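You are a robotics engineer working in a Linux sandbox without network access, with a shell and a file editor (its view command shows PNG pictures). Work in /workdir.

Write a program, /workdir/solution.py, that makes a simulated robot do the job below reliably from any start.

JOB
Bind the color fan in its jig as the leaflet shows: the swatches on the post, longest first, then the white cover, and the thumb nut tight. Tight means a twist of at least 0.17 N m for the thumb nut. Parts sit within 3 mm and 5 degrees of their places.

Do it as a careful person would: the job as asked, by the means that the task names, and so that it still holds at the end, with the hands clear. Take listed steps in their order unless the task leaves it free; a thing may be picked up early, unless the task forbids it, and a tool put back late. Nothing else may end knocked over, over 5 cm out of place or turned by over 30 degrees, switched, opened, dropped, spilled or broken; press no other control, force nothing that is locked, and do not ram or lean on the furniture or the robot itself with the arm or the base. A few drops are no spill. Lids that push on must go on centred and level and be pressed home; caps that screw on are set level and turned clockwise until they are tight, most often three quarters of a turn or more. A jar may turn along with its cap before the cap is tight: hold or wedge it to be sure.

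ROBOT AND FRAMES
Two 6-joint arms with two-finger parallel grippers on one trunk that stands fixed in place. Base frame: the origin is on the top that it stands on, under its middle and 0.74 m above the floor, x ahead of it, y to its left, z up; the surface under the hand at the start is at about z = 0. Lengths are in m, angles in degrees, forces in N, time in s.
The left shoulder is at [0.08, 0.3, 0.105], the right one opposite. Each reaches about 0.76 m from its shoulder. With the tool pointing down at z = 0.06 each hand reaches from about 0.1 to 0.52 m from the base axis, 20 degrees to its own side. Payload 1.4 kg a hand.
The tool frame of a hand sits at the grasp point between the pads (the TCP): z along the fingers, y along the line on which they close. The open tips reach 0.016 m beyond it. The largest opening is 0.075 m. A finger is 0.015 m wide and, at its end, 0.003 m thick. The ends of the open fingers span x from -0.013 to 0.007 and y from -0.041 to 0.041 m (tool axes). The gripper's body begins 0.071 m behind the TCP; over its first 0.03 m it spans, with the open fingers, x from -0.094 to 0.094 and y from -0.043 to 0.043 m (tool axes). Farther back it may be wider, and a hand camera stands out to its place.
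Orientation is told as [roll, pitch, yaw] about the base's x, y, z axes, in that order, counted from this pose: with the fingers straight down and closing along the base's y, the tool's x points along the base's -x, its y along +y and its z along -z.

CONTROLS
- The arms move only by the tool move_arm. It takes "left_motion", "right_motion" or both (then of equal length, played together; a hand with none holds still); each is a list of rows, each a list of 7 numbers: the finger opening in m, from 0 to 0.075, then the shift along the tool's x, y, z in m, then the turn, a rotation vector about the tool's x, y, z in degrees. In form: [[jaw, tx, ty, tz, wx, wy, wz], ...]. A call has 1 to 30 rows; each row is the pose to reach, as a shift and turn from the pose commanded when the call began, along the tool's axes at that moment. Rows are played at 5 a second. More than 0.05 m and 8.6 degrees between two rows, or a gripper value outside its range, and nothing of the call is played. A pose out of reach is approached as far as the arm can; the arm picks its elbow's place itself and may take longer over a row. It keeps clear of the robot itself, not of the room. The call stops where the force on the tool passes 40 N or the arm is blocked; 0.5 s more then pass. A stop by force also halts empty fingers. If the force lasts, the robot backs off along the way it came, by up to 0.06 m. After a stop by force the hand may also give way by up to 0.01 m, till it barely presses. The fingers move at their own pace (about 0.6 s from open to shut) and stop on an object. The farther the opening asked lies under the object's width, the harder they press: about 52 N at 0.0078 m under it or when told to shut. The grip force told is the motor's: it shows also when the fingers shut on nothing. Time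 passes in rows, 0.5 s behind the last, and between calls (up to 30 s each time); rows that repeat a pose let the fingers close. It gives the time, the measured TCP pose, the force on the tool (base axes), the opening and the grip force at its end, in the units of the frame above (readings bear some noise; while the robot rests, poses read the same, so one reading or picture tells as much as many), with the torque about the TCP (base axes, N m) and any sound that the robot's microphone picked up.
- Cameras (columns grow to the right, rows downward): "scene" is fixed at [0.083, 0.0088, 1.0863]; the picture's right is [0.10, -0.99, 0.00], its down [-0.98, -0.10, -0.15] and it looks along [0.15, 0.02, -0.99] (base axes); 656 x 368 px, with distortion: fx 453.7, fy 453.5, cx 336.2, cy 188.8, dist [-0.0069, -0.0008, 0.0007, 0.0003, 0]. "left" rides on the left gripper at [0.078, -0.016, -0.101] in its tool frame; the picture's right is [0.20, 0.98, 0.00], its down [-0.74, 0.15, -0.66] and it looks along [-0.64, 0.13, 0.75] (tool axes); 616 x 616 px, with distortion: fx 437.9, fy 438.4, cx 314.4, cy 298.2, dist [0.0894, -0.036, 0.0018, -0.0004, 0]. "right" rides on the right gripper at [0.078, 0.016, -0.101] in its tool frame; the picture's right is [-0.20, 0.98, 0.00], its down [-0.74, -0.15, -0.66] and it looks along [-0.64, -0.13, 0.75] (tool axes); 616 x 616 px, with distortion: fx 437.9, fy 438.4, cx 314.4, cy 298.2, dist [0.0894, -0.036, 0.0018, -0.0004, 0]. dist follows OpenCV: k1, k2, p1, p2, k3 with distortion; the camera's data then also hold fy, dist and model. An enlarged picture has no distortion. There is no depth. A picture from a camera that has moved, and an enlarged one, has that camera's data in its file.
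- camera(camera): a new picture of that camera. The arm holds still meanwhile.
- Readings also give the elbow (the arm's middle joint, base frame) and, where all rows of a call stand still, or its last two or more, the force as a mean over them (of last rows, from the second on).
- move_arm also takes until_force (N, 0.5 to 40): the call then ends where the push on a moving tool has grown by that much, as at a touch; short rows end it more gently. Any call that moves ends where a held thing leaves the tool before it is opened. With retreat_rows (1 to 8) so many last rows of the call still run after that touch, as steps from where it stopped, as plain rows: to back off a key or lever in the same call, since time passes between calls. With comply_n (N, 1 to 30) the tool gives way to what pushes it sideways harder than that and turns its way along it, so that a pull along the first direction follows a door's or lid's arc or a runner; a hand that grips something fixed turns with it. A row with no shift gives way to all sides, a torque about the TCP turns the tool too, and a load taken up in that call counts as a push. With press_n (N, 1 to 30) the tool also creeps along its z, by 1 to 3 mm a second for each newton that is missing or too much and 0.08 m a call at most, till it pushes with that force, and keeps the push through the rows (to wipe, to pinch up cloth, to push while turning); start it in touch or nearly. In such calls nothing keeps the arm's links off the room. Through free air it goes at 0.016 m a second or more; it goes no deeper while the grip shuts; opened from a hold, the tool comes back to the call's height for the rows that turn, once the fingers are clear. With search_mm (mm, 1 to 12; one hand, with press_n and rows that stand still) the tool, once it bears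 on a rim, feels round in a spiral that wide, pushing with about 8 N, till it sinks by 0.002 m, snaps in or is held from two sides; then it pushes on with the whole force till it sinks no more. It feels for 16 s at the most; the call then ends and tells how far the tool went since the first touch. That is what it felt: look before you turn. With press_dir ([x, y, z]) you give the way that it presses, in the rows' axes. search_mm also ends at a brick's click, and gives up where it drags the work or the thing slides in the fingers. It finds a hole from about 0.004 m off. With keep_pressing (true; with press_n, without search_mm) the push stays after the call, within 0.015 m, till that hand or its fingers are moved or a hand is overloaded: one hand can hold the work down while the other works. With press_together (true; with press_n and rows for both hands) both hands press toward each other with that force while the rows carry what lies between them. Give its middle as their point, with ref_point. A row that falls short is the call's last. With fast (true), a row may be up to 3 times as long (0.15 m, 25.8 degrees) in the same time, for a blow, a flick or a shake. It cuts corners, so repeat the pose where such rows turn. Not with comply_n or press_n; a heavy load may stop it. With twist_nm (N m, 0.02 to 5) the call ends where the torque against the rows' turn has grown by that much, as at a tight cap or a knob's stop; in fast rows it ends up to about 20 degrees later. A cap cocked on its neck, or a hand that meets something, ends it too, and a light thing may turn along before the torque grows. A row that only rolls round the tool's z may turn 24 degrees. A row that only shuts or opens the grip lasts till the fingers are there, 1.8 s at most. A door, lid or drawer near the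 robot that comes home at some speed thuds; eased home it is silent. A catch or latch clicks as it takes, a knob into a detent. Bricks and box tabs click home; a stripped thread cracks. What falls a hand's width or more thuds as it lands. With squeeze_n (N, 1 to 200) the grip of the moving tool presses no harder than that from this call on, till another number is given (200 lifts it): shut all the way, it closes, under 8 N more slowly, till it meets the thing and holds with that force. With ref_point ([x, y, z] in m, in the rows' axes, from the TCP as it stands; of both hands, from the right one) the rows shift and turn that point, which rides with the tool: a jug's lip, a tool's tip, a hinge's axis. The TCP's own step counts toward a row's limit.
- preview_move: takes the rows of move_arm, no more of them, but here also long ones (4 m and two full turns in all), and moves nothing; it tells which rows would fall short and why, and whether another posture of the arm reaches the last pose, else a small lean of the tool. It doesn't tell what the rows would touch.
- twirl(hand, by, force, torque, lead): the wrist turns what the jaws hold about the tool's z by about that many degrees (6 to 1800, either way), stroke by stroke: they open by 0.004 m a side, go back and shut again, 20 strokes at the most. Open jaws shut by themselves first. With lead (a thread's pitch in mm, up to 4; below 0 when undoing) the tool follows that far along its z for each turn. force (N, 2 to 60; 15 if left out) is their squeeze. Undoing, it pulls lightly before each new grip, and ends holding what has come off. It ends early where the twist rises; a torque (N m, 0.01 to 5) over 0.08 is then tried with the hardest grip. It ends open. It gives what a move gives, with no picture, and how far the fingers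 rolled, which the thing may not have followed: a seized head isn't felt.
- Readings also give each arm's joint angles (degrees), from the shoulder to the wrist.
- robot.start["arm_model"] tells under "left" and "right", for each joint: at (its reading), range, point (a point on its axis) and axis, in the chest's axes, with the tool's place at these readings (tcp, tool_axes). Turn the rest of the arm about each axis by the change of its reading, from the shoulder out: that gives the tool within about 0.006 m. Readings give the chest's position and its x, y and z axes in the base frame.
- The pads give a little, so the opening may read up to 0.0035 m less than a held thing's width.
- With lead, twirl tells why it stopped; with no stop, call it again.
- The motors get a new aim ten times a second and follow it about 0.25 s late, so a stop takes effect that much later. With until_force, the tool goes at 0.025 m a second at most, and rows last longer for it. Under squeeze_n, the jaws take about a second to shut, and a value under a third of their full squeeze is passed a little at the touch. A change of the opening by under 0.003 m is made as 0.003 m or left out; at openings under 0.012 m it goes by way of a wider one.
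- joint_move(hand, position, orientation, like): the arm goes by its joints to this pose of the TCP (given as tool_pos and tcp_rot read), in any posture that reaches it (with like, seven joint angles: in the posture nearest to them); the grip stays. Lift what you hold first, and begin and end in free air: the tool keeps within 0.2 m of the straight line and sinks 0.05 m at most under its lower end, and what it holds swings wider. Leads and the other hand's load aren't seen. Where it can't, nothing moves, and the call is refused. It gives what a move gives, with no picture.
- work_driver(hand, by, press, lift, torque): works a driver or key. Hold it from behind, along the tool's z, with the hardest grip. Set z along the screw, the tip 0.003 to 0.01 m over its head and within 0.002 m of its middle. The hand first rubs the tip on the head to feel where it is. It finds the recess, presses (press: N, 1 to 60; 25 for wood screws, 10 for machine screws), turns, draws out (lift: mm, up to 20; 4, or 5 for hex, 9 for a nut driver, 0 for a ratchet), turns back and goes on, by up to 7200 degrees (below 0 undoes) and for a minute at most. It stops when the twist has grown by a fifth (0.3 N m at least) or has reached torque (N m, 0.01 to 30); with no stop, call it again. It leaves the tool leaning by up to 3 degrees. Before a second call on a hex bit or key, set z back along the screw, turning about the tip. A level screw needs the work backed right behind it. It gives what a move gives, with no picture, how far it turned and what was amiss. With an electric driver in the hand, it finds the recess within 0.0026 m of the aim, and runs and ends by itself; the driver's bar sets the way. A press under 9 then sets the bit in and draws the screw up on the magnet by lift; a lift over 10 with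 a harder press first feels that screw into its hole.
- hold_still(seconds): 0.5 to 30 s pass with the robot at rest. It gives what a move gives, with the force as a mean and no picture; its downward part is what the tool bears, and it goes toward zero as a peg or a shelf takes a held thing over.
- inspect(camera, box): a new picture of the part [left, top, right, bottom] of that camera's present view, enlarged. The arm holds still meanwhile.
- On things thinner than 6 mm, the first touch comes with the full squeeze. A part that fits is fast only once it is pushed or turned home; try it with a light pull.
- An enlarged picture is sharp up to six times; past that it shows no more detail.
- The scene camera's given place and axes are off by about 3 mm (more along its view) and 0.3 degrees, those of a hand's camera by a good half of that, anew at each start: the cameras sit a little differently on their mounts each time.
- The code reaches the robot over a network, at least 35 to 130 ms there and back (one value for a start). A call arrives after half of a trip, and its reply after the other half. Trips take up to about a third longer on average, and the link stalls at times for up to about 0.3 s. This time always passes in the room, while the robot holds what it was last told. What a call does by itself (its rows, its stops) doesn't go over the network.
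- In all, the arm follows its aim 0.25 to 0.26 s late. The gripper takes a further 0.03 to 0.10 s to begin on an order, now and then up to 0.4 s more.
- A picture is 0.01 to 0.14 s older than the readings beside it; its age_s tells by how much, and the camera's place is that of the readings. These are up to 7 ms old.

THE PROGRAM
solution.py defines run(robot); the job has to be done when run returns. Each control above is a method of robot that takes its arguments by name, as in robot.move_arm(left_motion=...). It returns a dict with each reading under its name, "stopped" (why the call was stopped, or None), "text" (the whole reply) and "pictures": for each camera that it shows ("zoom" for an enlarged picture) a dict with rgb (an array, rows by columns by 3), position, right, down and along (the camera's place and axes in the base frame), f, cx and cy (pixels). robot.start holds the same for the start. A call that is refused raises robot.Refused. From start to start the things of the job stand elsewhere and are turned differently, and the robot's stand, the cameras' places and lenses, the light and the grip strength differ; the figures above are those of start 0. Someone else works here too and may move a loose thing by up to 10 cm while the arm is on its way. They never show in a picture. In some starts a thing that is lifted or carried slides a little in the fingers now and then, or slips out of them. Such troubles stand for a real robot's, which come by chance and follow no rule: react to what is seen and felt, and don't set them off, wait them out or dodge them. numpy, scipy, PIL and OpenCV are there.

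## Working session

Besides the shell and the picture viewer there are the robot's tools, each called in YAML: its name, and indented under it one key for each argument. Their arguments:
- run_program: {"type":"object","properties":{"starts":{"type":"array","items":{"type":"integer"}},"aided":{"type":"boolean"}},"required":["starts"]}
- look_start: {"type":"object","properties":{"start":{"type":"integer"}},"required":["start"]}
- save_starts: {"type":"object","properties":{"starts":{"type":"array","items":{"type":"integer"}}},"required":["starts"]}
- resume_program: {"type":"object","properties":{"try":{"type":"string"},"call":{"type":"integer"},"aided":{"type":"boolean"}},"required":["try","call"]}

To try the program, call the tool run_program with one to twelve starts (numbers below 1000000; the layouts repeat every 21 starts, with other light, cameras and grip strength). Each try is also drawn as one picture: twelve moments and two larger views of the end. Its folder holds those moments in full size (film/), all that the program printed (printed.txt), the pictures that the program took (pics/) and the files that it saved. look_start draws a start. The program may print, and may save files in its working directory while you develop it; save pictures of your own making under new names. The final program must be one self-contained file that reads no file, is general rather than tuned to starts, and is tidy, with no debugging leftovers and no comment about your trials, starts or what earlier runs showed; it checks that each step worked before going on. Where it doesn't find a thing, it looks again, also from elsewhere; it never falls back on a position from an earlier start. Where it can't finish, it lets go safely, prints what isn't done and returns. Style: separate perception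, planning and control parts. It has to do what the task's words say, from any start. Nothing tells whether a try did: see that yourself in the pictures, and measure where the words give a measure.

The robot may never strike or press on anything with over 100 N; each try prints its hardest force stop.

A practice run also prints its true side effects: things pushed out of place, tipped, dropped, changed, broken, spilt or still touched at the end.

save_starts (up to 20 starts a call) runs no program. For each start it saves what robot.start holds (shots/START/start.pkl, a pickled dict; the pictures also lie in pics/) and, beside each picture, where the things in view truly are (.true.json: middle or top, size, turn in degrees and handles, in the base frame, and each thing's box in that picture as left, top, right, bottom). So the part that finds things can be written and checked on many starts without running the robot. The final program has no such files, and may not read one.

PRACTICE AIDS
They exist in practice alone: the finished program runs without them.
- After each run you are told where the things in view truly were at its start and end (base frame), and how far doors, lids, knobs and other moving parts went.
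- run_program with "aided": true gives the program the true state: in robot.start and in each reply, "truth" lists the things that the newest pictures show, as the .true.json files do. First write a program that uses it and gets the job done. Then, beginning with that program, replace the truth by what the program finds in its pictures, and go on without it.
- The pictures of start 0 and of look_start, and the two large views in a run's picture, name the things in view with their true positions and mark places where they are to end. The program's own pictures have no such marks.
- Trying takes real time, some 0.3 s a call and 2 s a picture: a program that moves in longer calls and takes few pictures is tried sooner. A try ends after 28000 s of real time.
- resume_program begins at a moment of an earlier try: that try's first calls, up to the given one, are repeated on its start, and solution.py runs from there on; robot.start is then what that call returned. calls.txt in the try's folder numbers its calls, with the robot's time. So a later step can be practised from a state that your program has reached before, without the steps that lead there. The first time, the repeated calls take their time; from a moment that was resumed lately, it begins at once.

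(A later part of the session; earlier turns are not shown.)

```bash
cd /workdir/dev; cat p3_outline.py p3b_map.py
```

```text
# --------------------------------------------------------------------------------------
# Perception: colours and outlines of the things
# --------------------------------------------------------------------------------------

# Hue, its tolerance and the range of saturation, with the table's colour counted as grey.
TINTS = {"red": (0, 11, 0.42, 1.1), "orange": (20, 8, 0.60, 1.1), "yellow": (45, 9, 0.50, 1.1),
         "green": (129, 35, 0.25, 1.1), "blue": (227, 30, 0.35, 1.1),
         "brass": (39, 10, 0.50, 1.1), "wood": (30, 11, 0.27, 0.62)}


def ramp(values, middle, width):
    return np.clip(0.5 + (values - middle) / width, 0, 1)


def hsv_of(colours):
    rows = np.ascontiguousarray(colours, np.float32).reshape(-1, 1, 3)
    return np.moveaxis(cv2.cvtColor(rows, cv2.COLOR_RGB2HSV).reshape(colours.shape), -1, 0)


def evidence(name, colours):
    """From 0 to 1, how well colours (relative to the table's) suit a named one."""
    hue, saturation, value = hsv_of(colours)
    if name == "white":  # brighter than the table, and less green
        rosy = np.minimum(colours[..., 0], colours[..., 2]) / np.maximum(colours[..., 1], 0.01) - 1
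        return ramp(value + 3 * np.clip(rosy, -0.02, 0.04), 1.2, 0.16) * ramp(-saturation, -0.22, 0.1)
    if name == "black":
        return ramp(-value, -0.65, 0.2) * ramp(-saturation, -0.35, 0.1)
    middle, tolerance, least, most = TINTS[name]
    return ramp(-np.abs(wrap(hue - middle)), -tolerance, 0.5 * tolerance) * ramp(value, 0.2, 0.1) \
        * ramp(saturation, least, 0.12) * ramp(-saturation, -most, 0.12)


def woodiness(colours):
    return (colours[..., 0] - colours[..., 2]) / 100


def greyness(colours):
    return 3 * colours.min(-1) / (colours.max(-1) + 5) + colours.min(-1) / 100


def darkness(colours):
    return -2 * np.log(colours.mean(-1) + 5)


def contrast(colours):
    """The measure that best parts the two sides of the edge near the middle of each row."""
    middle = colours.shape[1] // 2
    change = colours[:, middle - 9:middle - 3].mean(1) - colours[:, middle + 4:middle + 10].mean(1)
    size = np.linalg.norm(change, axis=1, keepdims=True)
    return np.einsum("ijk,ik->ij", colours, unit(change) / np.maximum(size, 35.0))


def fingertip_outline(gap):
    """The edges of the two fingertips that the hand's own camera sees, in the tool's frame."""
    edges = []
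    for side in (-1, 1):
        for out, *ends in [(1, (0.0055, 0.0032, 0.014), (0.0062, 0.0048, 0.002)),
                           (-1, (0.004, 0, TIP), (-0.004, 0, TIP)),
                           (-1, (-0.0066, 0, 0.0145), (-0.0195, 0, 0.0))]:
            start, end = (np.array(ends) + gap / 2 * Y) * [1, side, 1]
            edges.append(line_edges("finger", start, end, out * side * Y, darkness, 0.0012))
    return lambda eye, reach: edges


def jig_outline(eye, reach):
    """The edges of the jig's wood: round the plate, the pocket and the screws; and the pins' tops."""
    def sides(xs, y):
        return [(np.array([xs[0], -y, 0]), np.array([xs[0], y, 0]), -X),
                (np.array([xs[1], -y, 0]), np.array([xs[1], y, 0]), X),
                (np.array([xs[0], y, 0]), np.array([xs[1], y, 0]), Y),
                (np.array([xs[0], -y, 0]), np.array([xs[1], -y, 0]), -Y)]

    edges = []
    for start, end, out in sides(PLATE_X, PLATE_Y):
        height = PLATE_BEVEL if (eye - start) @ out > 0 else PLATE_TOP - PLATE_BEVEL
        ray = unit(np.array([(eye - start) @ out, eye[2] - height]))
        offset = height * Z + PLATE_BEVEL * ((ray[1] - 1) * out - ray[0] * Z)
        edges.append(line_edges("end" if out[0] else "side", start + offset, end + offset, out,
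                                woodiness, 0.002 if out[0] else 0.003))
    for start, end, out in sides(POCKET_X, POCKET_Y):
        edges.append(line_edges("pocket", start + POCKET_TOP * Z, end + POCKET_TOP * Z, -out,
                                woodiness, 0.002 if out[0] else 0.004))
    if reach < 0.004:
        edges += [ring_edges("end", at, 0.004, woodiness, inward=True) for at in SCREWS]
    if reach < 0.0015:
        edges += [ring_edges("pin", pin + PIN_TOP * Z, PIN_TOP_RADIUS, contrast) for pin in PINS]
    elif reach < 0.004:
        edges += [ring_edges("pin", pin + PIN_TOP * Z, PIN_TOP_RADIUS, greyness) for pin in PINS]
    return edges


def leaflet_outline(table):
    """The foot and the lower halves of the sides of the leaflet's board."""
    def paper(colours):
        return evidence("white", colours / table)

    half, (x, z) = LEAFLET_WIDTH / 2, np.multiply(LEAFLET_TOP, 0.6)
    edges = [line_edges("foot", (0, -half, 0), (0, half, 0), -X, paper, 0.008)]
    edges += [line_edges("side", (0, side * half, 0), (x, side * half, z), side * Y, paper, 0.005)
              for side in (-1, 1)]
    return lambda eye, reach: edges


def part_outline(part, table):
    """A part's silhouette, found by its colour; from close by also its top face and its hole."""
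    def tint(colours):
        if part.colour == "white":
            return 3 * np.log(colours.min(-1) + 10)
        return evidence(part.colour, colours / table)

    points, outward = rim_of(part)
    along = np.cross(Z, outward)
    ends = np.abs(outward[:, 0]) > 0.5
    top = points + part.height * Z

    def outline(eye, reach):
        facing = np.sum(unit(eye - points) * outward, 1)
        fine = reach < 0.0015
        rim = Edges("side", np.where(facing[:, None] > 0, points, top), along, outward,
                    contrast if fine else tint)
        edges = [some_edges(rim, ~ends), some_edges(rim, ends)._replace(name="end")]
        if fine:
            brink = Edges("brink", top, along, outward, contrast)
            edges += [some_edges(brink, facing * part.height > 0.002),
                      ring_edges("hole", part.height * Z, HOLE_RADIUS, contrast, True, 24)]
        return edges
    return outline


def face_share(picture, part, pose, table):
    """The share of a part's top face that has the part's colour, of what is in view."""
    points, outward = rim_of(part)
    inner = carry(pose, points - 0.004 * outward + part.height * Z)
    pixels = picture.pixels(inner)
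    seen = picture.shows(pixels) & (inner[:, 2] > 0.02)
    if seen.sum() < 8:
        return 0.0
    colours = picture.colours(pixels[seen]) / table
    if part.colour == "white":
        _, saturation, value = hsv_of(colours)
        return np.mean((saturation < 0.25) & (value > 0.5))
    return evidence(part.colour, colours).mean()


# --------------------------------------------------------------------------------------
# Perception: finding things from above
# --------------------------------------------------------------------------------------

class TopView:
    """Pictures laid onto a square of a level plane, in colours relative to the table's."""

    def __init__(self, pictures, tables, centre, reach, pitch):
        self.pitch, self.height = pitch, centre[2]
        self.corner = np.array(centre[:2]) - reach
        steps = np.arange(0, 2 * reach, pitch)
        grid = np.dstack([*np.meshgrid(steps, steps), 0 * np.add.outer(steps, steps)])
        grid += [*self.corner, self.height]
        self.colours = np.ones(grid.shape, np.float32)
        self.seen = np.zeros(grid.shape[:2], bool)
        for picture, table in zip(pictures, tables):
            points = carry(inverse(picture.pose), grid)
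            pixels = picture.pixels(points)
            fresh = picture.shows(pixels) & (points[..., 2] > 0.02) & ~self.seen
            self.colours[fresh] = picture.colours(pixels)[fresh] / table
            self.seen |= fresh

    def cells(self, points):
        return (np.asarray(points)[..., :2] - self.corner) / self.pitch

    def sample(self, layer, points):
        cells = self.cells(points).astype(np.float32).reshape(-1, points.shape[-2], 2)
        found = cv2.remap(layer.astype(np.float32), cells, None, cv2.INTER_LINEAR)
        return found.reshape(points.shape[:-1])

    def ignore(self, points):
        """Count the convex area round these points as not seen."""
        mask = np.ones(self.seen.shape, np.uint8)
        cv2.fillConvexPoly(mask, cv2.convexHull(np.rint(self.cells(points)).astype(np.int32)), 0)
        self.seen &= mask > 0

    def layer(self, name):
        """The evidence for a colour; white is told against the brightness round about."""
        colours = self.colours
        if name == "white":
            _, saturation, value = hsv_of(colours)
            grey = np.where(self.seen & (saturation < 0.2), value, 1.0)
            light = cv2.medianBlur(np.clip(100 * grey, 30, 255).astype(np.uint8),
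                                   int(0.045 / self.pitch) * 2 + 1)
            colours = colours * (100 / light)[..., None]
        return evidence(name, colours) * self.seen

    def match(self, patches, yaws, within=None):
        """The best place for a pattern of (layer, (x0, x1, y0, y1), weight) rectangles."""
        size = int(max(np.hypot(max(-x0, x1), max(-y0, y1)) for _, (x0, x1, y0, y1), _ in patches)
                   / self.pitch) + 2
        top, left, bottom, right = within or (0, 0, *self.seen.shape)
        x, y = np.meshgrid(*[np.arange(-size, size + 1) * self.pitch] * 2)
        layers = {id(layer): np.pad(layer.astype(np.float32), size)[top:bottom + 2 * size, left:right + 2 * size]
                  for layer, _, _ in patches}
        best = (-np.inf, None)
        for yaw in yaws:
            cos, sin = np.cos(np.radians(yaw)), np.sin(np.radians(yaw))
            u, v = cos * x + sin * y, cos * y - sin * x
            kernels = dict.fromkeys(layers, 0)
            for layer, (x0, x1, y0, y1), weight in patches:
                inside = ramp(np.minimum(u - x0, x1 - u), 0, self.pitch) \
                    * ramp(np.minimum(v - y0, y1 - v), 0, self.pitch)
                kernels[id(layer)] = kernels[id(layer)] + weight * inside * self.pitch ** 2
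            score = sum(cv2.matchTemplate(layers[k], kernels[k].astype(np.float32), cv2.TM_CCORR)
                        for k in layers)
            row, column = np.unravel_index(score.argmax(), score.shape)
            if score[row, column] > best[0]:
                place = self.corner + self.pitch * np.array([left + column, top + row])
                best = (float(score[row, column]), flat((*place, 0), yaw))
        return best

    def blobs(self, layer, area, margin):
        """Windows round the largest patches of a layer, each with the direction of its length."""
        solid = cv2.morphologyEx((layer > 0.5).astype(np.uint8), cv2.MORPH_OPEN, np.ones((3, 3)))
        _, labels, stats, _ = cv2.connectedComponentsWithStats(solid)
        margin = int(margin / self.pitch)
        for label in 1 + np.argsort(-stats[1:, 4])[:6]:
            left, top, width, height, count = stats[label]
            if count * self.pitch ** 2 > area:
                yield (max(top - margin, 0), max(left - margin, 0),
                       min(top + height + margin, len(layer)), min(left + width + margin, len(layer)))


def best_of(matches, least):
    score, pose = max(matches, key=lambda match: match[0], default=(-np.inf, None))
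    return (score, pose) if score > least else (0.0, None)


def match_anywhere(view, patches, window):
    """Match a pattern that looks the same from both ends, first roughly and then finely."""
    yaw = yaw_of(view.match(patches, np.arange(0, 180, 9), window)[1])
    return view.match(patches, yaw + np.arange(-6, 7, 1.0), window)


def find_part(view, part):
    """A score and the level pose of a part whose top lies about in the view's plane."""
    layer = view.layer(part.colour)
    fits = (2 * layer - 1) * view.seen
    x, y = part.length / 2, part.width / 2
    area = part.length * part.width
    if part is NUT:
        core, gap, band = 0.0095, 0.018, 0.026
        patches = [(fits, (-core, core, -core, core), 1 / (2 * core) ** 2),
                   (layer, (-band, band, -band, band), -0.5 / (band ** 2 - gap ** 2)),
                   (layer, (-gap, gap, -gap, gap), 0.5 / (band ** 2 - gap ** 2))]
        matches = [view.match(patches, [0], w) for w in view.blobs(layer, 0.25 * area, 0.01)]
    else:
        patches = [(fits, (-x, x, -y, y), 1 / area),
                   (layer, (-x - 0.012, x + 0.012, -y - 0.012, y + 0.012), -1 / area),
                   (layer, (-x - 0.002, x + 0.002, -y - 0.002, y + 0.002), 1 / area)]
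        matches = [match_anywhere(view, patches, w) for w in view.blobs(layer, 0.15 * area, 0.04)]
    score, middle = best_of(matches, 0.3)
    if middle is None:
        return 0.0, None
    poses = [middle @ turn(Z, yaw) @ shift(part.back - x, 0, view.height - part.height)
             for yaw in (0, 180)]
    return score, max(poses, key=lambda pose: hole_score(view, layer, pose))


def hole_score(view, layer, pose):
    """How much a spot near the pose's origin looks like a hole; 0.3 where it is not seen."""
    centres = carry(pose, box_corners(np.arange(-0.004, 0.0041, 0.001), (-0.002, 0, 0.002), (0,)))
    if view.sample(view.seen, centres).min() < 0.5:
        return 0.3
    shade = layer * ramp(hsv_of(view.colours)[2] / np.median(
        view.sample(hsv_of(view.colours)[2], centres[:, None] + circle(0.008))), 0.7, 0.4)
    ring = view.sample(shade, centres[:, None] + circle(0.007))
    core = view.sample(shade, centres[:, None] + circle(0.0015, 6))
    return (np.percentile(ring, 15, axis=1) - core.mean(1)).max()


def find_jig(view):
    """The jig's pose, from a view at the height of its pocket; None if it is not seen."""
    wood, black = view.layer("wood"), view.layer("black")
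    fits = (2 * wood - 1) * view.seen
    x, y = np.ptp(PLATE_X) / 2, PLATE_Y
    pocket = np.array([-1, 1, 0, 0]) * np.ptp(POCKET_X) / 2 + np.array([0, 0, -1, 1]) * POCKET_Y
    area = 4 * x * y
    patches = [(fits, (-x, x, -y, y), 1 / area), (fits, pocket, -1 / area), (black, pocket, 1 / area),
               (wood, (-x - 0.02, x + 0.02, -y - 0.02, y + 0.02), -1 / area),
               (wood, (-x - 0.006, x + 0.006, -y - 0.006, y + 0.006), 1 / area)]
    _, middle = best_of([match_anywhere(view, patches, w) for w in view.blobs(wood, 0.1 * area, 0.03)], 0.3)
    if middle is None:
        return None
    poses = [middle @ turn(Z, yaw) @ shift(-np.mean(PLATE_X)) for yaw in (0, 180)]
    return max(poses, key=lambda pose: post_score(view, pose))


def post_score(view, jig):
    """How much the back cover's black is broken round the place of the post."""
    points = carry(jig, box_corners(np.arange(-0.011, 0.021, 0.001), np.arange(-0.012, 0.0121, 0.001), (0,)))
    if view.sample(view.seen, points).mean() < 0.9:
        return 0.1
    value = view.sample(hsv_of(view.colours)[2], points)
    return np.ptp(np.percentile(value, [1, 99])) / np.median(value) - 0.2


def find_leaflet(view):
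    """The leaflet's pose, from a view of the table; None if its foot is not seen."""
    white = evidence("white", view.colours) * view.seen
    paper = (2 * np.maximum(white, ramp(hsv_of(view.colours)[1], 0.3, 0.1) * 0.8) - 1) * view.seen
    half = LEAFLET_WIDTH / 2
    patches = [(paper, (0, 0.02, -half, half), 0.4), (paper, (0.02, 0.15, -half, half), 0.3),
               (paper, (-0.02, 0, -half, half), -0.3), (white, (-0.10, -0.02, -half, half), -1.0),
               (white, (0, 0.02, half, half + 0.03), -0.06), (white, (0, 0.02, -half - 0.03, -half), -0.06)]
    patches = [(layer, (x0, x1, y0, y1), weight / (x1 - x0) / (y1 - y0))
               for layer, (x0, x1, y0, y1), weight in patches]
    matches = [view.match(patches, [yaw]) for yaw in np.arange(-80, 81, 2.0)]
    facing = [(score, pose) for score, pose in matches if unit(pose[:3, 3]) @ pose[:3, 0] > 0.3]
    return best_of(facing, 0.4)[1]


# --------------------------------------------------------------------------------------
# Perception: measuring things
# --------------------------------------------------------------------------------------

COARSE = (0.008, 0.005, 0.003, 0.002, 0.001, 0.001)
FINE = (0.003, 0.002, 0.001, 0.0007)


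def tiles_of(picture):
    """Regions of the scene camera's picture that, enlarged, show the arms' reach at 0.8 px a millimetre."""
    size = np.array(picture.rgb.shape[1::-1])
    points = carry(inverse(picture.pose), box_corners((0.02, 0.75), (-0.75, 0.55), (0,)))
    pixels = np.clip(picture.pixels(points), 0, size)
    low, high = pixels.min(0), pixels.max(0)
    tile = size / np.clip(800 * points[:, 2].mean() / picture.focal[0], 1, 6)
    starts = [np.linspace(a, b - width, int(np.ceil((b - a) / width - 0.1))) if b - a > width else [max(0, b - width)]
              for a, b, width in zip(low, high, tile)]
    return [[int(u), int(v), int(u + tile[0]), int(v + tile[1])] for u, v in itertools.product(*starts)]


def measure_mount(picture, mount, gap):
    """The camera's true pose in the tool's frame, from an enlarged picture of the fingertips."""
    fit = fit_outline(picture, fingertip_outline(gap), inverse(mount), spread(0.0015, 0.03, 0.03),
                      (0.004, 0.002, 0.001, 0.0005))
    return inverse(fit.pose) if agreement(fit) > 0.6 else mount


def measure_leaflet(pictures, tables):
    """The leaflet's pose from pictures of the scene camera; None if it is not seen."""
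    guess = find_leaflet(TopView(pictures, tables, (0.3, 0, 0), 0.8, 0.005))
    if guess is None:
        return None
    fits = [(fit_outline(picture, leaflet_outline(table), inverse(picture.pose) @ guess,
                         spread((0.01, 0.02, 0.001), 0.2, 2), (0.03, 0.015, 0.008, 0.004)), picture)
            for picture, table in zip(pictures, tables)]
    fit, picture = min(fits, key=lambda pair: np.trace(pair[0].covariance[:2, :2]))
    pose = picture.pose @ fit.pose
    return flat((*pose[:2, 3], 0), yaw_of(pose))


def measure_part(picture, part, guess, covariance, reaches=FINE, hidden=None):
    """Fit a part near a guess. Both poses are in the map's frame."""
    outline = part_outline(part, picture.table_colour)
    fit = fit_outline(picture, outline, inverse(picture.pose) @ guess, covariance, reaches, hidden=hidden)
    return fit._replace(pose=picture.pose @ fit.pose)


def is_plain(picture, part, fit):
    """Whether the picture bears out a fit: the sides, an end and the colour between them."""
    colour = face_share(picture, part, inverse(picture.pose) @ fit.pose, picture.table_colour)
    return agreement(fit, "side") > 0.55 and agreement(fit, "end") > 0.5 and colour > 0.6


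def has_moved(picture, before, after):
    """Whether two poses of a part differ in what a picture tells well: across the view, and in their turn."""
    across = np.cross(unit(before[:3, 3] - picture.pose[:3, 3]), (after - before)[:3, 3])
    return np.linalg.norm(across) > 0.0006 or gap_between(before, after)[1] > 1.5


def region_round(picture, point, size):
    """A square region of the picture round a point of the map."""
    limit = np.array(picture.rgb.shape[1::-1]) - size
    corner = np.clip(picture.pixels(carry(inverse(picture.pose), point)) - size / 2, 0, limit).astype(int)
    return [*corner.tolist(), *(corner + size).tolist()]


def measure_jig(picture, guess, covariance, stack, reaches=FINE, hidden=None):
    """Fit the jig near a guess; None if too little of it is seen there."""
    bodies = [body_of(part) + part.seat * Z for part in stack]
    fits = []
    for along in (0, -0.003, 0.003, -0.006, 0.006):
        fits.append(fit_outline(picture, jig_outline, inverse(picture.pose) @ guess @ shift(along),
                                covariance, reaches, bodies, hidden))
        if agreement(fits[-1], "end", "pin") > 0.8:
            break
    fit = max(fits, key=lambda fit: agreement(fit, "end", "pin"))
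    if agreement(fit) < 0.6 or sum(fit.found.values()) < 25:
        return None
    return fit._replace(pose=picture.pose @ fit.pose)


# --------------------------------------------------------------------------------------
# Perception: the map
# --------------------------------------------------------------------------------------

class Map:
    """Where the things were last seen."""

    def __init__(self):
        self.jig = self.leaflet = None
        self.loose = {}   # parts that are not on the post yet, with their poses
        self.rests = {}   # the poses in which swatches lay on the drying rests
        self.stack = []   # parts on the post

    def is_on_post(self, pose):
        """Whether a part in this pose has the post in its hole."""
        x, y, z = carry(inverse(self.jig), pose[:3, 3])
        return np.hypot(x, y) < 0.006 and z < POST_TOP - 0.003 and lean_of(pose) < 15

    def add_to_stack(self, part):
        self.stack.append(part)
        del self.loose[part]

    def hide_leaflet(self, picture):
        if self.leaflet is not None:
            picture.hide([carry(self.leaflet, leaflet_body())], 0.01)

    def read_overview(self, pictures):
        """Take in pictures of the scene camera; where they overlap, the earlier ones count."""
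        tables = [np.median([picture.table_colour for picture in pictures], 0)] * len(pictures)
        if self.leaflet is None:
            self.leaflet = measure_leaflet(pictures, tables)
        for picture in pictures:
            self.hide_leaflet(picture)
        self.read_view(TopView(pictures, tables, (0.3, 0, 0.015), 0.8, 0.0015))

    def read_picture(self, picture):
        """Take in a picture of a hand's camera."""
        self.hide_leaflet(picture)
        eye, ray = picture.pose[:3, 3], picture.pose[:3, 2]
        centre = eye + ray * eye[2] / max(-ray[2], 0.7)
        self.read_view(TopView([picture], [picture.table_colour], (*centre[:2], 0.015), 0.3, 0.0015))

    def read_view(self, view):
        if self.jig is None:
            self.jig = find_jig(view)
        for part in PARTS:
            if part in self.stack:
                continue
            score, pose = self.match(view, part)
            if score > 0.6:
                self.loose[part] = shift(z=(0 if part is NUT else RAIL_TOP) - pose[2, 3]) @ pose
                if part is not NUT:
                    self.rests.setdefault(part, self.loose[part])

    def match(self, view, part):
        """find_part; the search for the nut leaves out the swatches, whose colours are like brass."""
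        if part is NUT:
            bound = [(swatch, self.jig) for swatch in self.stack if swatch.colour in ("orange", "yellow")]
            for swatch, pose in [*self.loose.items(), *bound]:
                if swatch is not NUT:
                    points, outward = rim_of(swatch)
                    view.ignore(carry(pose, points + 0.004 * outward))
        return find_part(view, part)

    def locate(self, picture, part):
        """Look for a part round its last place, lying at any height or leaning. Gives a Fit or None."""
        self.hide_leaflet(picture)
        last = self.loose[part]
        centre = carry(last, (part.length / 2 - part.back, 0, 0))
        fits = []
        for height in (last[2, 3], 0.0, 0.014, 0.028, 0.042):
            view = TopView([picture], [picture.table_colour],
                           (*centre[:2], height + part.height), 0.18, 0.0012)
            pose = self.match(view, part)[1]
            if pose is not None:
                fit = measure_part(picture, part, pose, spread(0.008, 8, 4), COARSE)
                if is_plain(picture, part, fit):
                    fits.append(fit)
                    if agreement(fit) > 0.85:
                        break
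        return max(fits, key=agreement, default=None)

    def note_part(self, part, pose):
        """Keep a measured pose. Tells whether the part lies flat on the table or on a rest."""
        height = carry(pose, (part.length / 2 - part.back, 0, 0))[2]
        support = RAIL_TOP if height > RAIL_TOP / 2 and part is not NUT else 0.0
        lies_flat = lean_of(pose) < (12 if part is NUT else 4) and abs(height - support) < 0.007 \
            and not self.is_on_post(pose)
        self.loose[part] = flat((*pose[:2, 3], support), yaw_of(pose)) if lies_flat else pose
        if lies_flat and support:
            self.rests[part] = self.loose[part]
        return lies_flat
```

```bash
cd /workdir/dev; cat p4_arm.py p5_plan.py
```

```text
# --------------------------------------------------------------------------------------
# Planning: the arm
# --------------------------------------------------------------------------------------

JOINTS = [0, 1, 3, 4, 5, 6]


class Arm:
    """Kinematics of one arm, and a running estimate of how it differs from its readings.

    `errors` holds six joint offsets (radians), two factors for the sag under the arm's own
    weight, and the shift of the arm's base against the frame in which the things are mapped.
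    """

    def __init__(self, model, chest):
        self.reference = np.radians(np.array(model["at"])[JOINTS])
        self.limits = np.radians(np.array(model["range"])[JOINTS])
        self.limits[2, 0] = np.radians(22)  # the arm is stretched out just under this angle
        self.points = np.array(model["point"])[JOINTS] + chest
        self.axes = unit(np.array(model["axis"])[JOINTS])
        self.tool = frame(Rotation.from_matrix(np.array(model["tool_axes"]).T).as_matrix(),
                          np.array(model["tcp"]) + chest)
        self.base = self.points[0] * [1, 1, 0]
        self.errors = np.r_[np.radians([0, -0.8, 0, -0.8, 0, 0, 0.1, 0.5]), 0, 0, 0]
        self.doubt = np.diag(np.r_[np.radians([1, 1, 1.2, 2, 2.5, 3, 0.05, 0.3]),
                                   0.007, 0.007, 0.002] ** 2)

    def chain(self, angles):
        """Tool poses, joint points and joint axes for rows of joint angles."""
        angles = np.atleast_2d(angles)
        pose = np.tile(np.eye(4), (len(angles), 1, 1))
        points, axes = np.zeros((2, len(angles), 6, 3))
        for j, (point, axis) in enumerate(zip(self.points, self.axes)):
            axes[:, j] = pose[:, :3, :3] @ axis
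            points[:, j] = pose[:, :3, :3] @ point + pose[:, :3, 3]
            joint = np.tile(np.eye(4), (len(angles), 1, 1))
            turned = np.outer(angles[:, j] - self.reference[j], axis)
            joint[:, :3, :3] = Rotation.from_rotvec(turned).as_matrix()
            joint[:, :3, 3] = point - joint[:, :3, :3] @ point
            pose = pose @ joint
        return pose @ self.tool, points, axes

    def bend(self, angles, errors):
        """By how much the links are turned further than the motors read."""
        tool, points, axes = self.chain(angles)
        gripper = tool[:, :3, 3] - 0.11 * tool[:, :3, 2]
        hand = [(4.4, points[:, 4]), (8.8, gripper)]
        links = [(11.8, points[:, 1:3].mean(1)), (9.8, points[:, 2:4].mean(1))]
        bend = np.tile(errors[:6], (len(tool), 1))
        for j, factor, weights in ((1, errors[6], links + hand), (3, errors[7], hand)):
            torque = sum(np.cross(at - points[:, j], -newtons * Z) for newtons, at in weights)
            bend[:, j] += factor * np.sum(torque * axes[:, j], 1)
        return bend

    def posture(self, angles, errors=None):
        """True tool poses and joint points for rows of motor angles."""
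        errors = self.errors if errors is None else errors
        tool, points, _ = self.chain(np.atleast_2d(angles) + self.bend(angles, errors))
        return shift(*errors[8:]) @ tool, points + errors[8:]

    def true_pose(self, angles, read, errors=None):
        return self.posture(angles, errors)[0][0] @ inverse(self.chain(angles)[0][0]) @ read

    def bodies(self, angles):
        """Convex bodies, in the map's frame, that cover the arm."""
        tool, points = self.posture(angles)
        cube = 0.042 * box_corners((-1, 1), (-1, 1), (-1, 1))
        links = [np.vstack([a + cube, b + cube]) for a, b in zip(points[0], points[0, 1:])]
        hand = [box_corners((-0.10, 0.012), (-0.07, 0.07), (-0.17, TIP)),
                box_corners((0, 0.105), (-0.035, 0.035), (-0.13, -0.09))]
        return links + [carry(tool[0], body) for body in hand]

    def solve(self, poses):
        """Motor angles for true tool poses, and the room to the nearest joint limit in degrees."""
        goals = shift(*-self.errors[8:]) @ np.array(poses).reshape(-1, 4, 4)
        angles = self.first_guess(goals)
        for _ in range(14):
            tool, points, axes = self.chain(angles)
            twist = Rotation.from_matrix(goals[:, :3, :3] @ tool[:, :3, :3].transpose(0, 2, 1))
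            miss = np.c_[goals[:, :3, 3] - tool[:, :3, 3], 0.2 * twist.as_rotvec()]
            rates = np.concatenate([np.cross(axes, tool[:, None, :3, 3] - points), 0.2 * axes], 2)
            step = np.linalg.solve(rates @ rates.transpose(0, 2, 1) + 1e-5 * np.eye(6),
                                   rates @ miss[..., None])[..., 0]
            angles += step * 0.5 / np.maximum(np.abs(step).max(1, keepdims=True), 0.5)
        angles[:, 5] = np.radians(wrap(np.degrees(angles[:, 5])))
        angles -= self.bend(angles, self.errors)
        room = np.degrees(np.minimum(angles - self.limits[:, 0], self.limits[:, 1] - angles).min(1))
        return angles, np.where(np.linalg.norm(miss, axis=1) < 3e-4, room, -90.0)

    def first_guess(self, goals):
        wrist = goals[:, :3, 3] - 0.166 * goals[:, :3, 2] - self.base
        bearing = np.arctan2(wrist[:, 1], wrist[:, 0])
        roll = np.arctan2(-goals[:, 1, 0], -goals[:, 0, 0]) - bearing
        angles = np.tile(np.radians([0.0, 20, 85, 65, 90, 0]), (len(goals), 1))
        angles[:, 0] = bearing * np.sign(self.axes[0, 2])
        angles[:, 5] = np.radians(wrap(np.degrees(roll))) * -np.sign(self.axes[0, 2])
        return angles

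    def learn(self, angles, read, thing_in_tool, thing, covariance):
        """Refine `errors` from the sight of a thing whose pose is known within `covariance`."""
        def miss(errors):
            return to_step(inverse(thing) @ self.true_pose(angles, read, errors) @ thing_in_tool)

        now = miss(self.errors)
        slopes = np.array([miss(self.errors + 1e-5 * s) - now for s in np.eye(11)]).T / 1e-5
        total = slopes @ self.doubt @ slopes.T + covariance + spread(0.0012, 0.35, 0.35)
        if now @ np.linalg.solve(total, now) > 60:
            return
        gain = self.doubt @ slopes.T @ np.linalg.inv(total)
        self.errors = self.errors - gain @ now
        self.doubt = self.doubt - gain @ slopes @ self.doubt


# --------------------------------------------------------------------------------------
# Planning: grasps, places and routes
# --------------------------------------------------------------------------------------

Box = namedtuple("Box", "inverse half berth skin")  # berth: the gap that is liked round its rounded skin
Grasp = namedtuple("Grasp", "pose cost")            # the tool's pose in the part's frame
Plan = namedtuple("Plan", "side grasp spot")        # no spot: the part goes onto the post

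FOLDED = np.radians([0.0, -12, 112, 78, 90, 0])
PARKED = FOLDED + np.radians([-90, 0, 0, 0, 0, 0])
SEARCH_POSTURES = [np.radians([bearing, -28, 105, 84, 90, roll]) for bearing in (45, 0, -45) for roll in (-90, 0, 90)]
OUTWARD = np.radians(-40)                           # beyond this bearing the room is unknown: swing folded
HOVER = 0.072                                       # the fingertips' height over the table, on the way
ABOVE_POST = POST_TOP + 0.012


def box(pose, xs, ys, zs, berth=0.003, skin=0.0):
    limits = np.array([xs, ys, zs], float)
    return Box(inverse(pose @ shift(*limits.mean(1))), np.ptp(limits, axis=1) / 2, berth, skin)


def part_box(part, pose):
    return box(pose, (-part.back, part.length - part.back), (-part.width / 2, part.width / 2), (0, part.height))


def opening_for(part):
    return part.width + 0.016


def hand_spheres(gap):
    """Rows of x, y, z and radius, in the tool's frame, that fill the hand."""
    rows = [(x, y, -0.084, 0.027) for x in (-0.076, -0.044, -0.012) for y in (-0.03, 0, 0.03)]
    rows += [(-0.044, 0, z, 0.045) for z in (-0.12, -0.16)]
    rows += [(0.085, y, -0.109, 0.028) for y in (-0.016, 0.016)] + [(0.04, 0, -0.115, 0.025)]
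    for z in (0.0145, 0.011, 0.006, 0.0, -0.008, -0.018, -0.03, -0.045, -0.06):
        x0, x1, thick = (np.interp(-z, -FINGER[:, 0], FINGER[:, k]) for k in (1, 2, 3))
        for x in np.linspace(x0 + thick / 2, x1 - thick / 2, 4):
            rows += [(x, side * (gap + thick) / 2, z, thick / 2) for side in (-1, 1)]
    return np.array(rows)


def grasp_pose(x, heading, pitch, roll, depth):
    """The tool with its fingertips at x of the part, the lowest of them `depth` under it.

    With no heading the camera is on the side of the hole; pitch lowers the camera.
    """
    rotation = turn(Z, heading) @ turn(Y, -pitch) @ turn(X, roll) @ FINGERS_DOWN
    lowest = carry(rotation, box_corners(FINGER[0, 1:3], (0,), (0,)))[:, 2].min()
    return shift(x, 0, -depth - lowest) @ rotation @ shift(z=-TIP)


def grasps_of(part, for_post, shallow=False):
    """Ways to hold a part. Those for the post keep the hole in view and the hand nearly upright.

    Shallow ones do not reach under the part. The cover needs them: its seat is just under the post's step.
    """
    if part is NUT:
        leans = [(0, 0)] if for_post else itertools.product((-25, 0, 15, 30, 40, 45), (-14, 0, 14))
        return [Grasp(grasp_pose(0, heading, pitch, roll, -0.004), abs(pitch) / 20 + abs(roll) / 10)
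                for pitch, roll in leans for heading in range(0, 360, 10)]
    grasps = []
    for heading, pitch, roll, x, depth in itertools.product(
            (0, 180), (-20, -10, 0, 10, 20, 30, 40), (0,) if for_post else (-14, 0, 14),
            np.arange(0, 0.056, 0.005), (0.0,) if shallow or (for_post and part is COVER) else (0.0025, 0.0)):
        if depth or not roll:
            cost = (pitch / 25) ** 2 + abs(roll) / 5 + abs(x - (0.035 if heading else 0.015)) / 0.04
            grasps.append(Grasp(grasp_pose(x, heading, pitch, roll, depth), cost + (not depth)))
    return grasps


def depth_of(part, grasp):
    """How far the fingertips reach under a part that is held in this pose."""
    tips = box_corners(FINGER[0, 1:3], (-part.width / 2, part.width / 2), (TIP,))
    return -carry(grasp, tips)[:, 2].min()


def letting_go(part, grasp):
    """The tool's pose over a part's place with the fingertips just clear of what lies below."""
    return shift(z=max(0.0, depth_of(part, grasp) + 0.0005)) @ grasp


def distances(points, obstacle):
    """Signed distances from points to a box."""
    beyond = np.abs(carry(obstacle.inverse, points)) - obstacle.half
    return np.linalg.norm(np.maximum(beyond, 0), axis=-1) + np.minimum(beyond.max(-1), 0) - obstacle.skin


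class Planner:
    """Chooses grasps and routes that keep the arms off the things on the map."""

    def __init__(self, world, arms):
        self.world, self.arms = world, arms
        self.failures = []  # parts with the plans that did not work out

    def obstacles(self, side, without=None):
        world, origin = self.world, np.eye(4)
        boxes = [box(origin, (-2, 2), (-2, 2), (-1, 0)), box(origin, (-0.06, 0.06), (-0.06, 0.06), (0, 1))]
        for name, arm in self.arms.items():
            radius, top = (0.083, 0.105) if name == side else (0.125, 0.4)
            boxes.append(box(shift(*arm.base), (0, 0), (0, 0), (0, top), skin=radius))
        if world.leaflet is not None:
            board = world.leaflet @ turn(Y, np.degrees(np.arctan2(*LEAFLET_TOP)))
            half = LEAFLET_WIDTH / 2
            boxes.append(box(board, (0, 0.1), (-half, half), (0, np.hypot(*LEAFLET_TOP)), 0.025))
        if world.jig is not None:
            rim = POCKET_Y + 0.007
            boxes += [box(world.jig, PLATE_X, (-PLATE_Y, PLATE_Y), (0, PLATE_TOP)),
                      box(world.jig, np.add(POCKET_X, (-0.007, 0.007)), (-rim, rim), (0, SWATCHES[0].seat))]
            boxes += [box(world.jig @ shift(*at), (-radius, radius), (-radius, radius), (0, top))
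                      for at, radius, top in [(0 * Z, POST_RADIUS, POST_TOP)]
                      + [(pin, PIN_RADIUS, PIN_TOP) for pin in PINS]]
            boxes += [part_box(part, world.jig @ shift(z=part.seat)) for part in world.stack]
        for part, pose in world.rests.items():
            for x in part.length / 2 - part.back + np.array([-RAIL_OFFSET, RAIL_OFFSET]):
                boxes.append(box(pose, (x - RAIL_WIDTH / 2, x + RAIL_WIDTH / 2), (-0.036, 0.036), (-RAIL_TOP, 0)))
        return boxes + [part_box(part, pose) for part, pose in world.loose.items() if part is not without]

    def clearances(self, side, angles, spheres, boxes):
        """The gap between the arm and each box, for each row of joint angles."""
        tools, joints = self.arms[side].posture(angles)
        shares = np.linspace(0, 1, 5)[:, None]
        forearm = joints[:, None, 2] * (1 - shares) + joints[:, None, 3] * shares
        hand = spheres[:, :3] @ tools[:, :3, :3].transpose(0, 2, 1) + tools[:, None, :3, 3]
        centres = np.concatenate([hand, forearm, joints[:, 4:5]], 1)
        radii = np.r_[spheres[:, 3], np.full(6, 0.05)]
        return np.array([(distances(centres, obstacle) - radii).min(1) for obstacle in boxes]).T

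    def costs(self, side, part, tools, rise=0.015):
        """How awkward it is to work at each tool pose and to rise from it; infinite where it can't be."""
        arm = self.arms[side]
        angles, room = arm.solve(tools)
        room = np.minimum(room, arm.solve(shift(z=rise) @ tools)[1])
        costs = np.full(len(tools), np.inf)
        reached = room > 3.5
        if reached.any():
            boxes = self.obstacles(side, part)
            spheres = np.vstack([hand_spheres(part.width), hand_spheres(opening_for(part))])
            gaps = self.clearances(side, angles[reached], spheres, boxes)
            berths = np.array([obstacle.berth for obstacle in boxes])
            crowding = 250 * np.clip(berths - gaps, 0, None).sum(1) + np.clip(3 - room[reached] / 4, 0, None)
            costs[reached] = np.where(gaps.min(1) > -0.001, crowding, np.inf)
        return costs

    def costs_at_post(self, side, part, grasps):
        seats = np.array([self.world.jig @ shift(z=part.seat) @ letting_go(part, g.pose) for g in grasps])
        costs = self.costs(side, part, seats, ABOVE_POST - part.seat)
        if part is NUT:
            costs[:] = costs.min()
        return costs + [grasp.cost for grasp in grasps]

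    def distrust(self, side, part, grasps):
        """Further costs for grasps that are like those that have failed."""
        poses = np.array([grasp.pose for grasp in grasps])
        costs = np.zeros(len(poses))
        for failed_part, plan in self.failures:
            if failed_part is part and plan.side == side:
                unlike = (poses - plan.grasp.pose) / (0.4, 0.4, 0.4, 0.02)
                costs += np.exp(-0.5 * np.sum(unlike ** 2, (1, 2)))
        return costs

    def choose(self, part):
        """The best way to bring a part to the post: at once, or by way of a spot on the table."""
        pose = self.world.loose[part]
        grasps = grasps_of(part, True, self.world.is_on_post(pose))
        at_post = {side: self.costs_at_post(side, part, grasps) + self.distrust(side, part, grasps)
                   for side in self.arms}
        cost, side, grasp = self.cheapest(part, pose, grasps, at_post)
        if np.isfinite(cost):
            return Plan(side, grasp, None)
        fetches = grasps_of(part, False)
        tools = pose @ np.array([grasp.pose for grasp in fetches])
        at_start = {side: self.costs(side, part, tools) + self.distrust(side, part, fetches)
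                    + [grasp.cost for grasp in fetches] for side in self.arms}
        plans = []
        for spot in self.free_spots(part):
            onward = self.cheapest(part, spot, grasps, at_post)[0]
            if np.isfinite(onward):
                cost, side, grasp = self.cheapest(part, spot, fetches, at_start, setting_down=True)
                if np.isfinite(cost):
                    plans.append((cost + onward + 3 * gap_between(pose, spot)[0], Plan(side, grasp, spot)))
                    if len(plans) >= 12:
                        break
        return min(plans, key=lambda plan: plan[0])[1] if plans else None

    def cheapest(self, part, pose, grasps, other_costs, setting_down=False):
        """The hand and grasp with the least cost at `pose` and at the other end of the way."""
        best = (np.inf, None, None)
        for side, others in other_costs.items():
            usable = [i for i in np.argsort(others)[:120] if np.isfinite(others[i])]
            if usable:
                tools = [letting_go(part, grasps[i].pose) if setting_down else grasps[i].pose for i in usable]
                costs = others[usable] + self.costs(side, part, pose @ np.array(tools))
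                if costs.min() < best[0]:
                    best = (costs.min(), side, grasps[usable[costs.argmin()]])
        return best

    def free_spots(self, part):
        """Poses on the bare table between the things, those near the jig and in line with it first."""
        world = self.world
        known = [arm.base for arm in self.arms.values()] + [world.jig[:3, 3]]
        known += [pose[:3, 3] for pose in world.rests.values()]
        if world.leaflet is not None:
            known += list(carry(world.leaflet, leaflet_body()))
        hull = cv2.convexHull(np.array(known, np.float32)[:, :2].copy())
        boxes = [obstacle for side in self.arms for obstacle in self.obstacles(side, part)[1:]]
        rim = rim_of(part, 0.012)[0]
        yaws = yaw_of(world.loose[part] if part is NUT else world.jig) + np.arange(-90, 91, 30)
        spots = np.array([flat((x, y, 0), yaw) for x in np.arange(0.14, 0.6, 0.03)
                          for y in np.arange(-0.6, 0.6, 0.03) for yaw in yaws])
        outlines = rim @ spots[:, :3, :3].transpose(0, 2, 1) + spots[:, None, :3, 3] + 0.002 * Z
        free = np.min([distances(outlines, obstacle).min(1) for obstacle in boxes], 0) > 0.025
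        spots = [spot for spot, outline in zip(spots[free], outlines[free])
                 if all(cv2.pointPolygonTest(hull, point[:2].tolist(), False) > 0 for point in outline[::3])]
        return sorted(spots, key=lambda spot: gap_between(spot, world.jig)[0] + gap_between(spot, world.jig)[1] / 900)

    def suits_post(self, side, part, held):
        """Whether a part can go onto the post as it now lies in the fingers."""
        grasp = inverse(held)
        if part is NUT:
            return lean_of(grasp @ FINGERS_DOWN) < 12
        return depth_of(part, grasp) < 0.009 and np.isfinite(self.costs_at_post(side, part, [Grasp(grasp, 0)])[0])

    def spot_for(self, side, part, held, near):
        """The free spot nearest to a pose on which a hand can set down what it holds; None if there is none."""
        spots = sorted(self.free_spots(part), key=lambda spot: gap_between(spot, near)[0])
        costs = self.costs(side, part, np.array(spots) @ letting_go(part, inverse(held))) if spots else []
        return next((spot for spot, cost in zip(spots, costs) if cost < 2), None)

    def jig_view(self, side):
        """Joint angles from which a hand's camera has the post and an end of the jig in view."""
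        grasps = grasps_of(COVER, True)
        grasp = grasps[self.costs_at_post(side, COVER, grasps).argmin()]
        return self.hover(side, self.world.jig @ shift(z=POST_TOP) @ grasp.pose, HOVER + 0.02)

    def nut_heading(self, side, held):
        """The turn of the held nut over the post that leaves the wrist most room to either side."""
        headings = np.arange(0, 360, 10)
        angles, room = self.arms[side].solve([self.world.jig @ flat(POST_TOP * Z, heading) @ inverse(held)
                                              for heading in headings])
        return headings[np.where(room > 2.5, np.abs(angles[:, 5]), np.inf).argmin()]

    def is_roomy(self, side, angles, spheres):
        return self.clearances(side, angles, spheres, self.obstacles(side)).min() > 0.03

    def hover(self, side, tool, height=HOVER):
        """Joint angles over a tool pose; what is out of reach straight up is made up by the shoulder."""
        arm = self.arms[side]
        rise = max(height - carry(tool, TIP * Z)[2], 0.01)
        shares = np.linspace(1, 0, 6)
        angles, room = arm.solve([shift(z=share * rise) @ tool for share in shares])
        best = np.argmax(np.minimum(room, 2) + 1e-3 * shares)
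        angles[best, 1] -= (1 - shares[best]) * rise / np.hypot(*(tool[:2, 3] - arm.base[:2]))
        return angles[best]

    def route(self, side, start, goal, spheres, without=None):
        """Joint angles to pass through: the straight way if it is clear, else a higher one. None if none is."""
        def raised(angles, degrees):
            return angles - np.radians([0, degrees, 0, 0, 0, 0])

        def folded(angles, degrees):
            return raised(np.r_[angles[0], FOLDED[1:5], angles[5]], degrees)

        boxes = self.obstacles(side, without)
        needed = np.minimum(self.clearances(side, [start, goal], spheres, boxes).min(0) - 0.002, 0.02)
        vias = ((raised, 5), (raised, 12), (folded, 0), (raised, 25), (folded, 20))
        outward = min(start[0], goal[0]) < OUTWARD
        routes = [[via(start, degrees), via(goal, degrees), goal] for via, degrees in vias if via is folded or not outward]
        routes = routes if outward else [[goal]] + routes
        for route in routes:
            path = np.vstack([np.linspace(a, b, int(np.abs(b - a).max() / 0.03) + 2)
                              for a, b in zip([start, *route], route)])
            if (self.clearances(side, path, spheres, boxes) > needed).all():
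                return route
        return None
```

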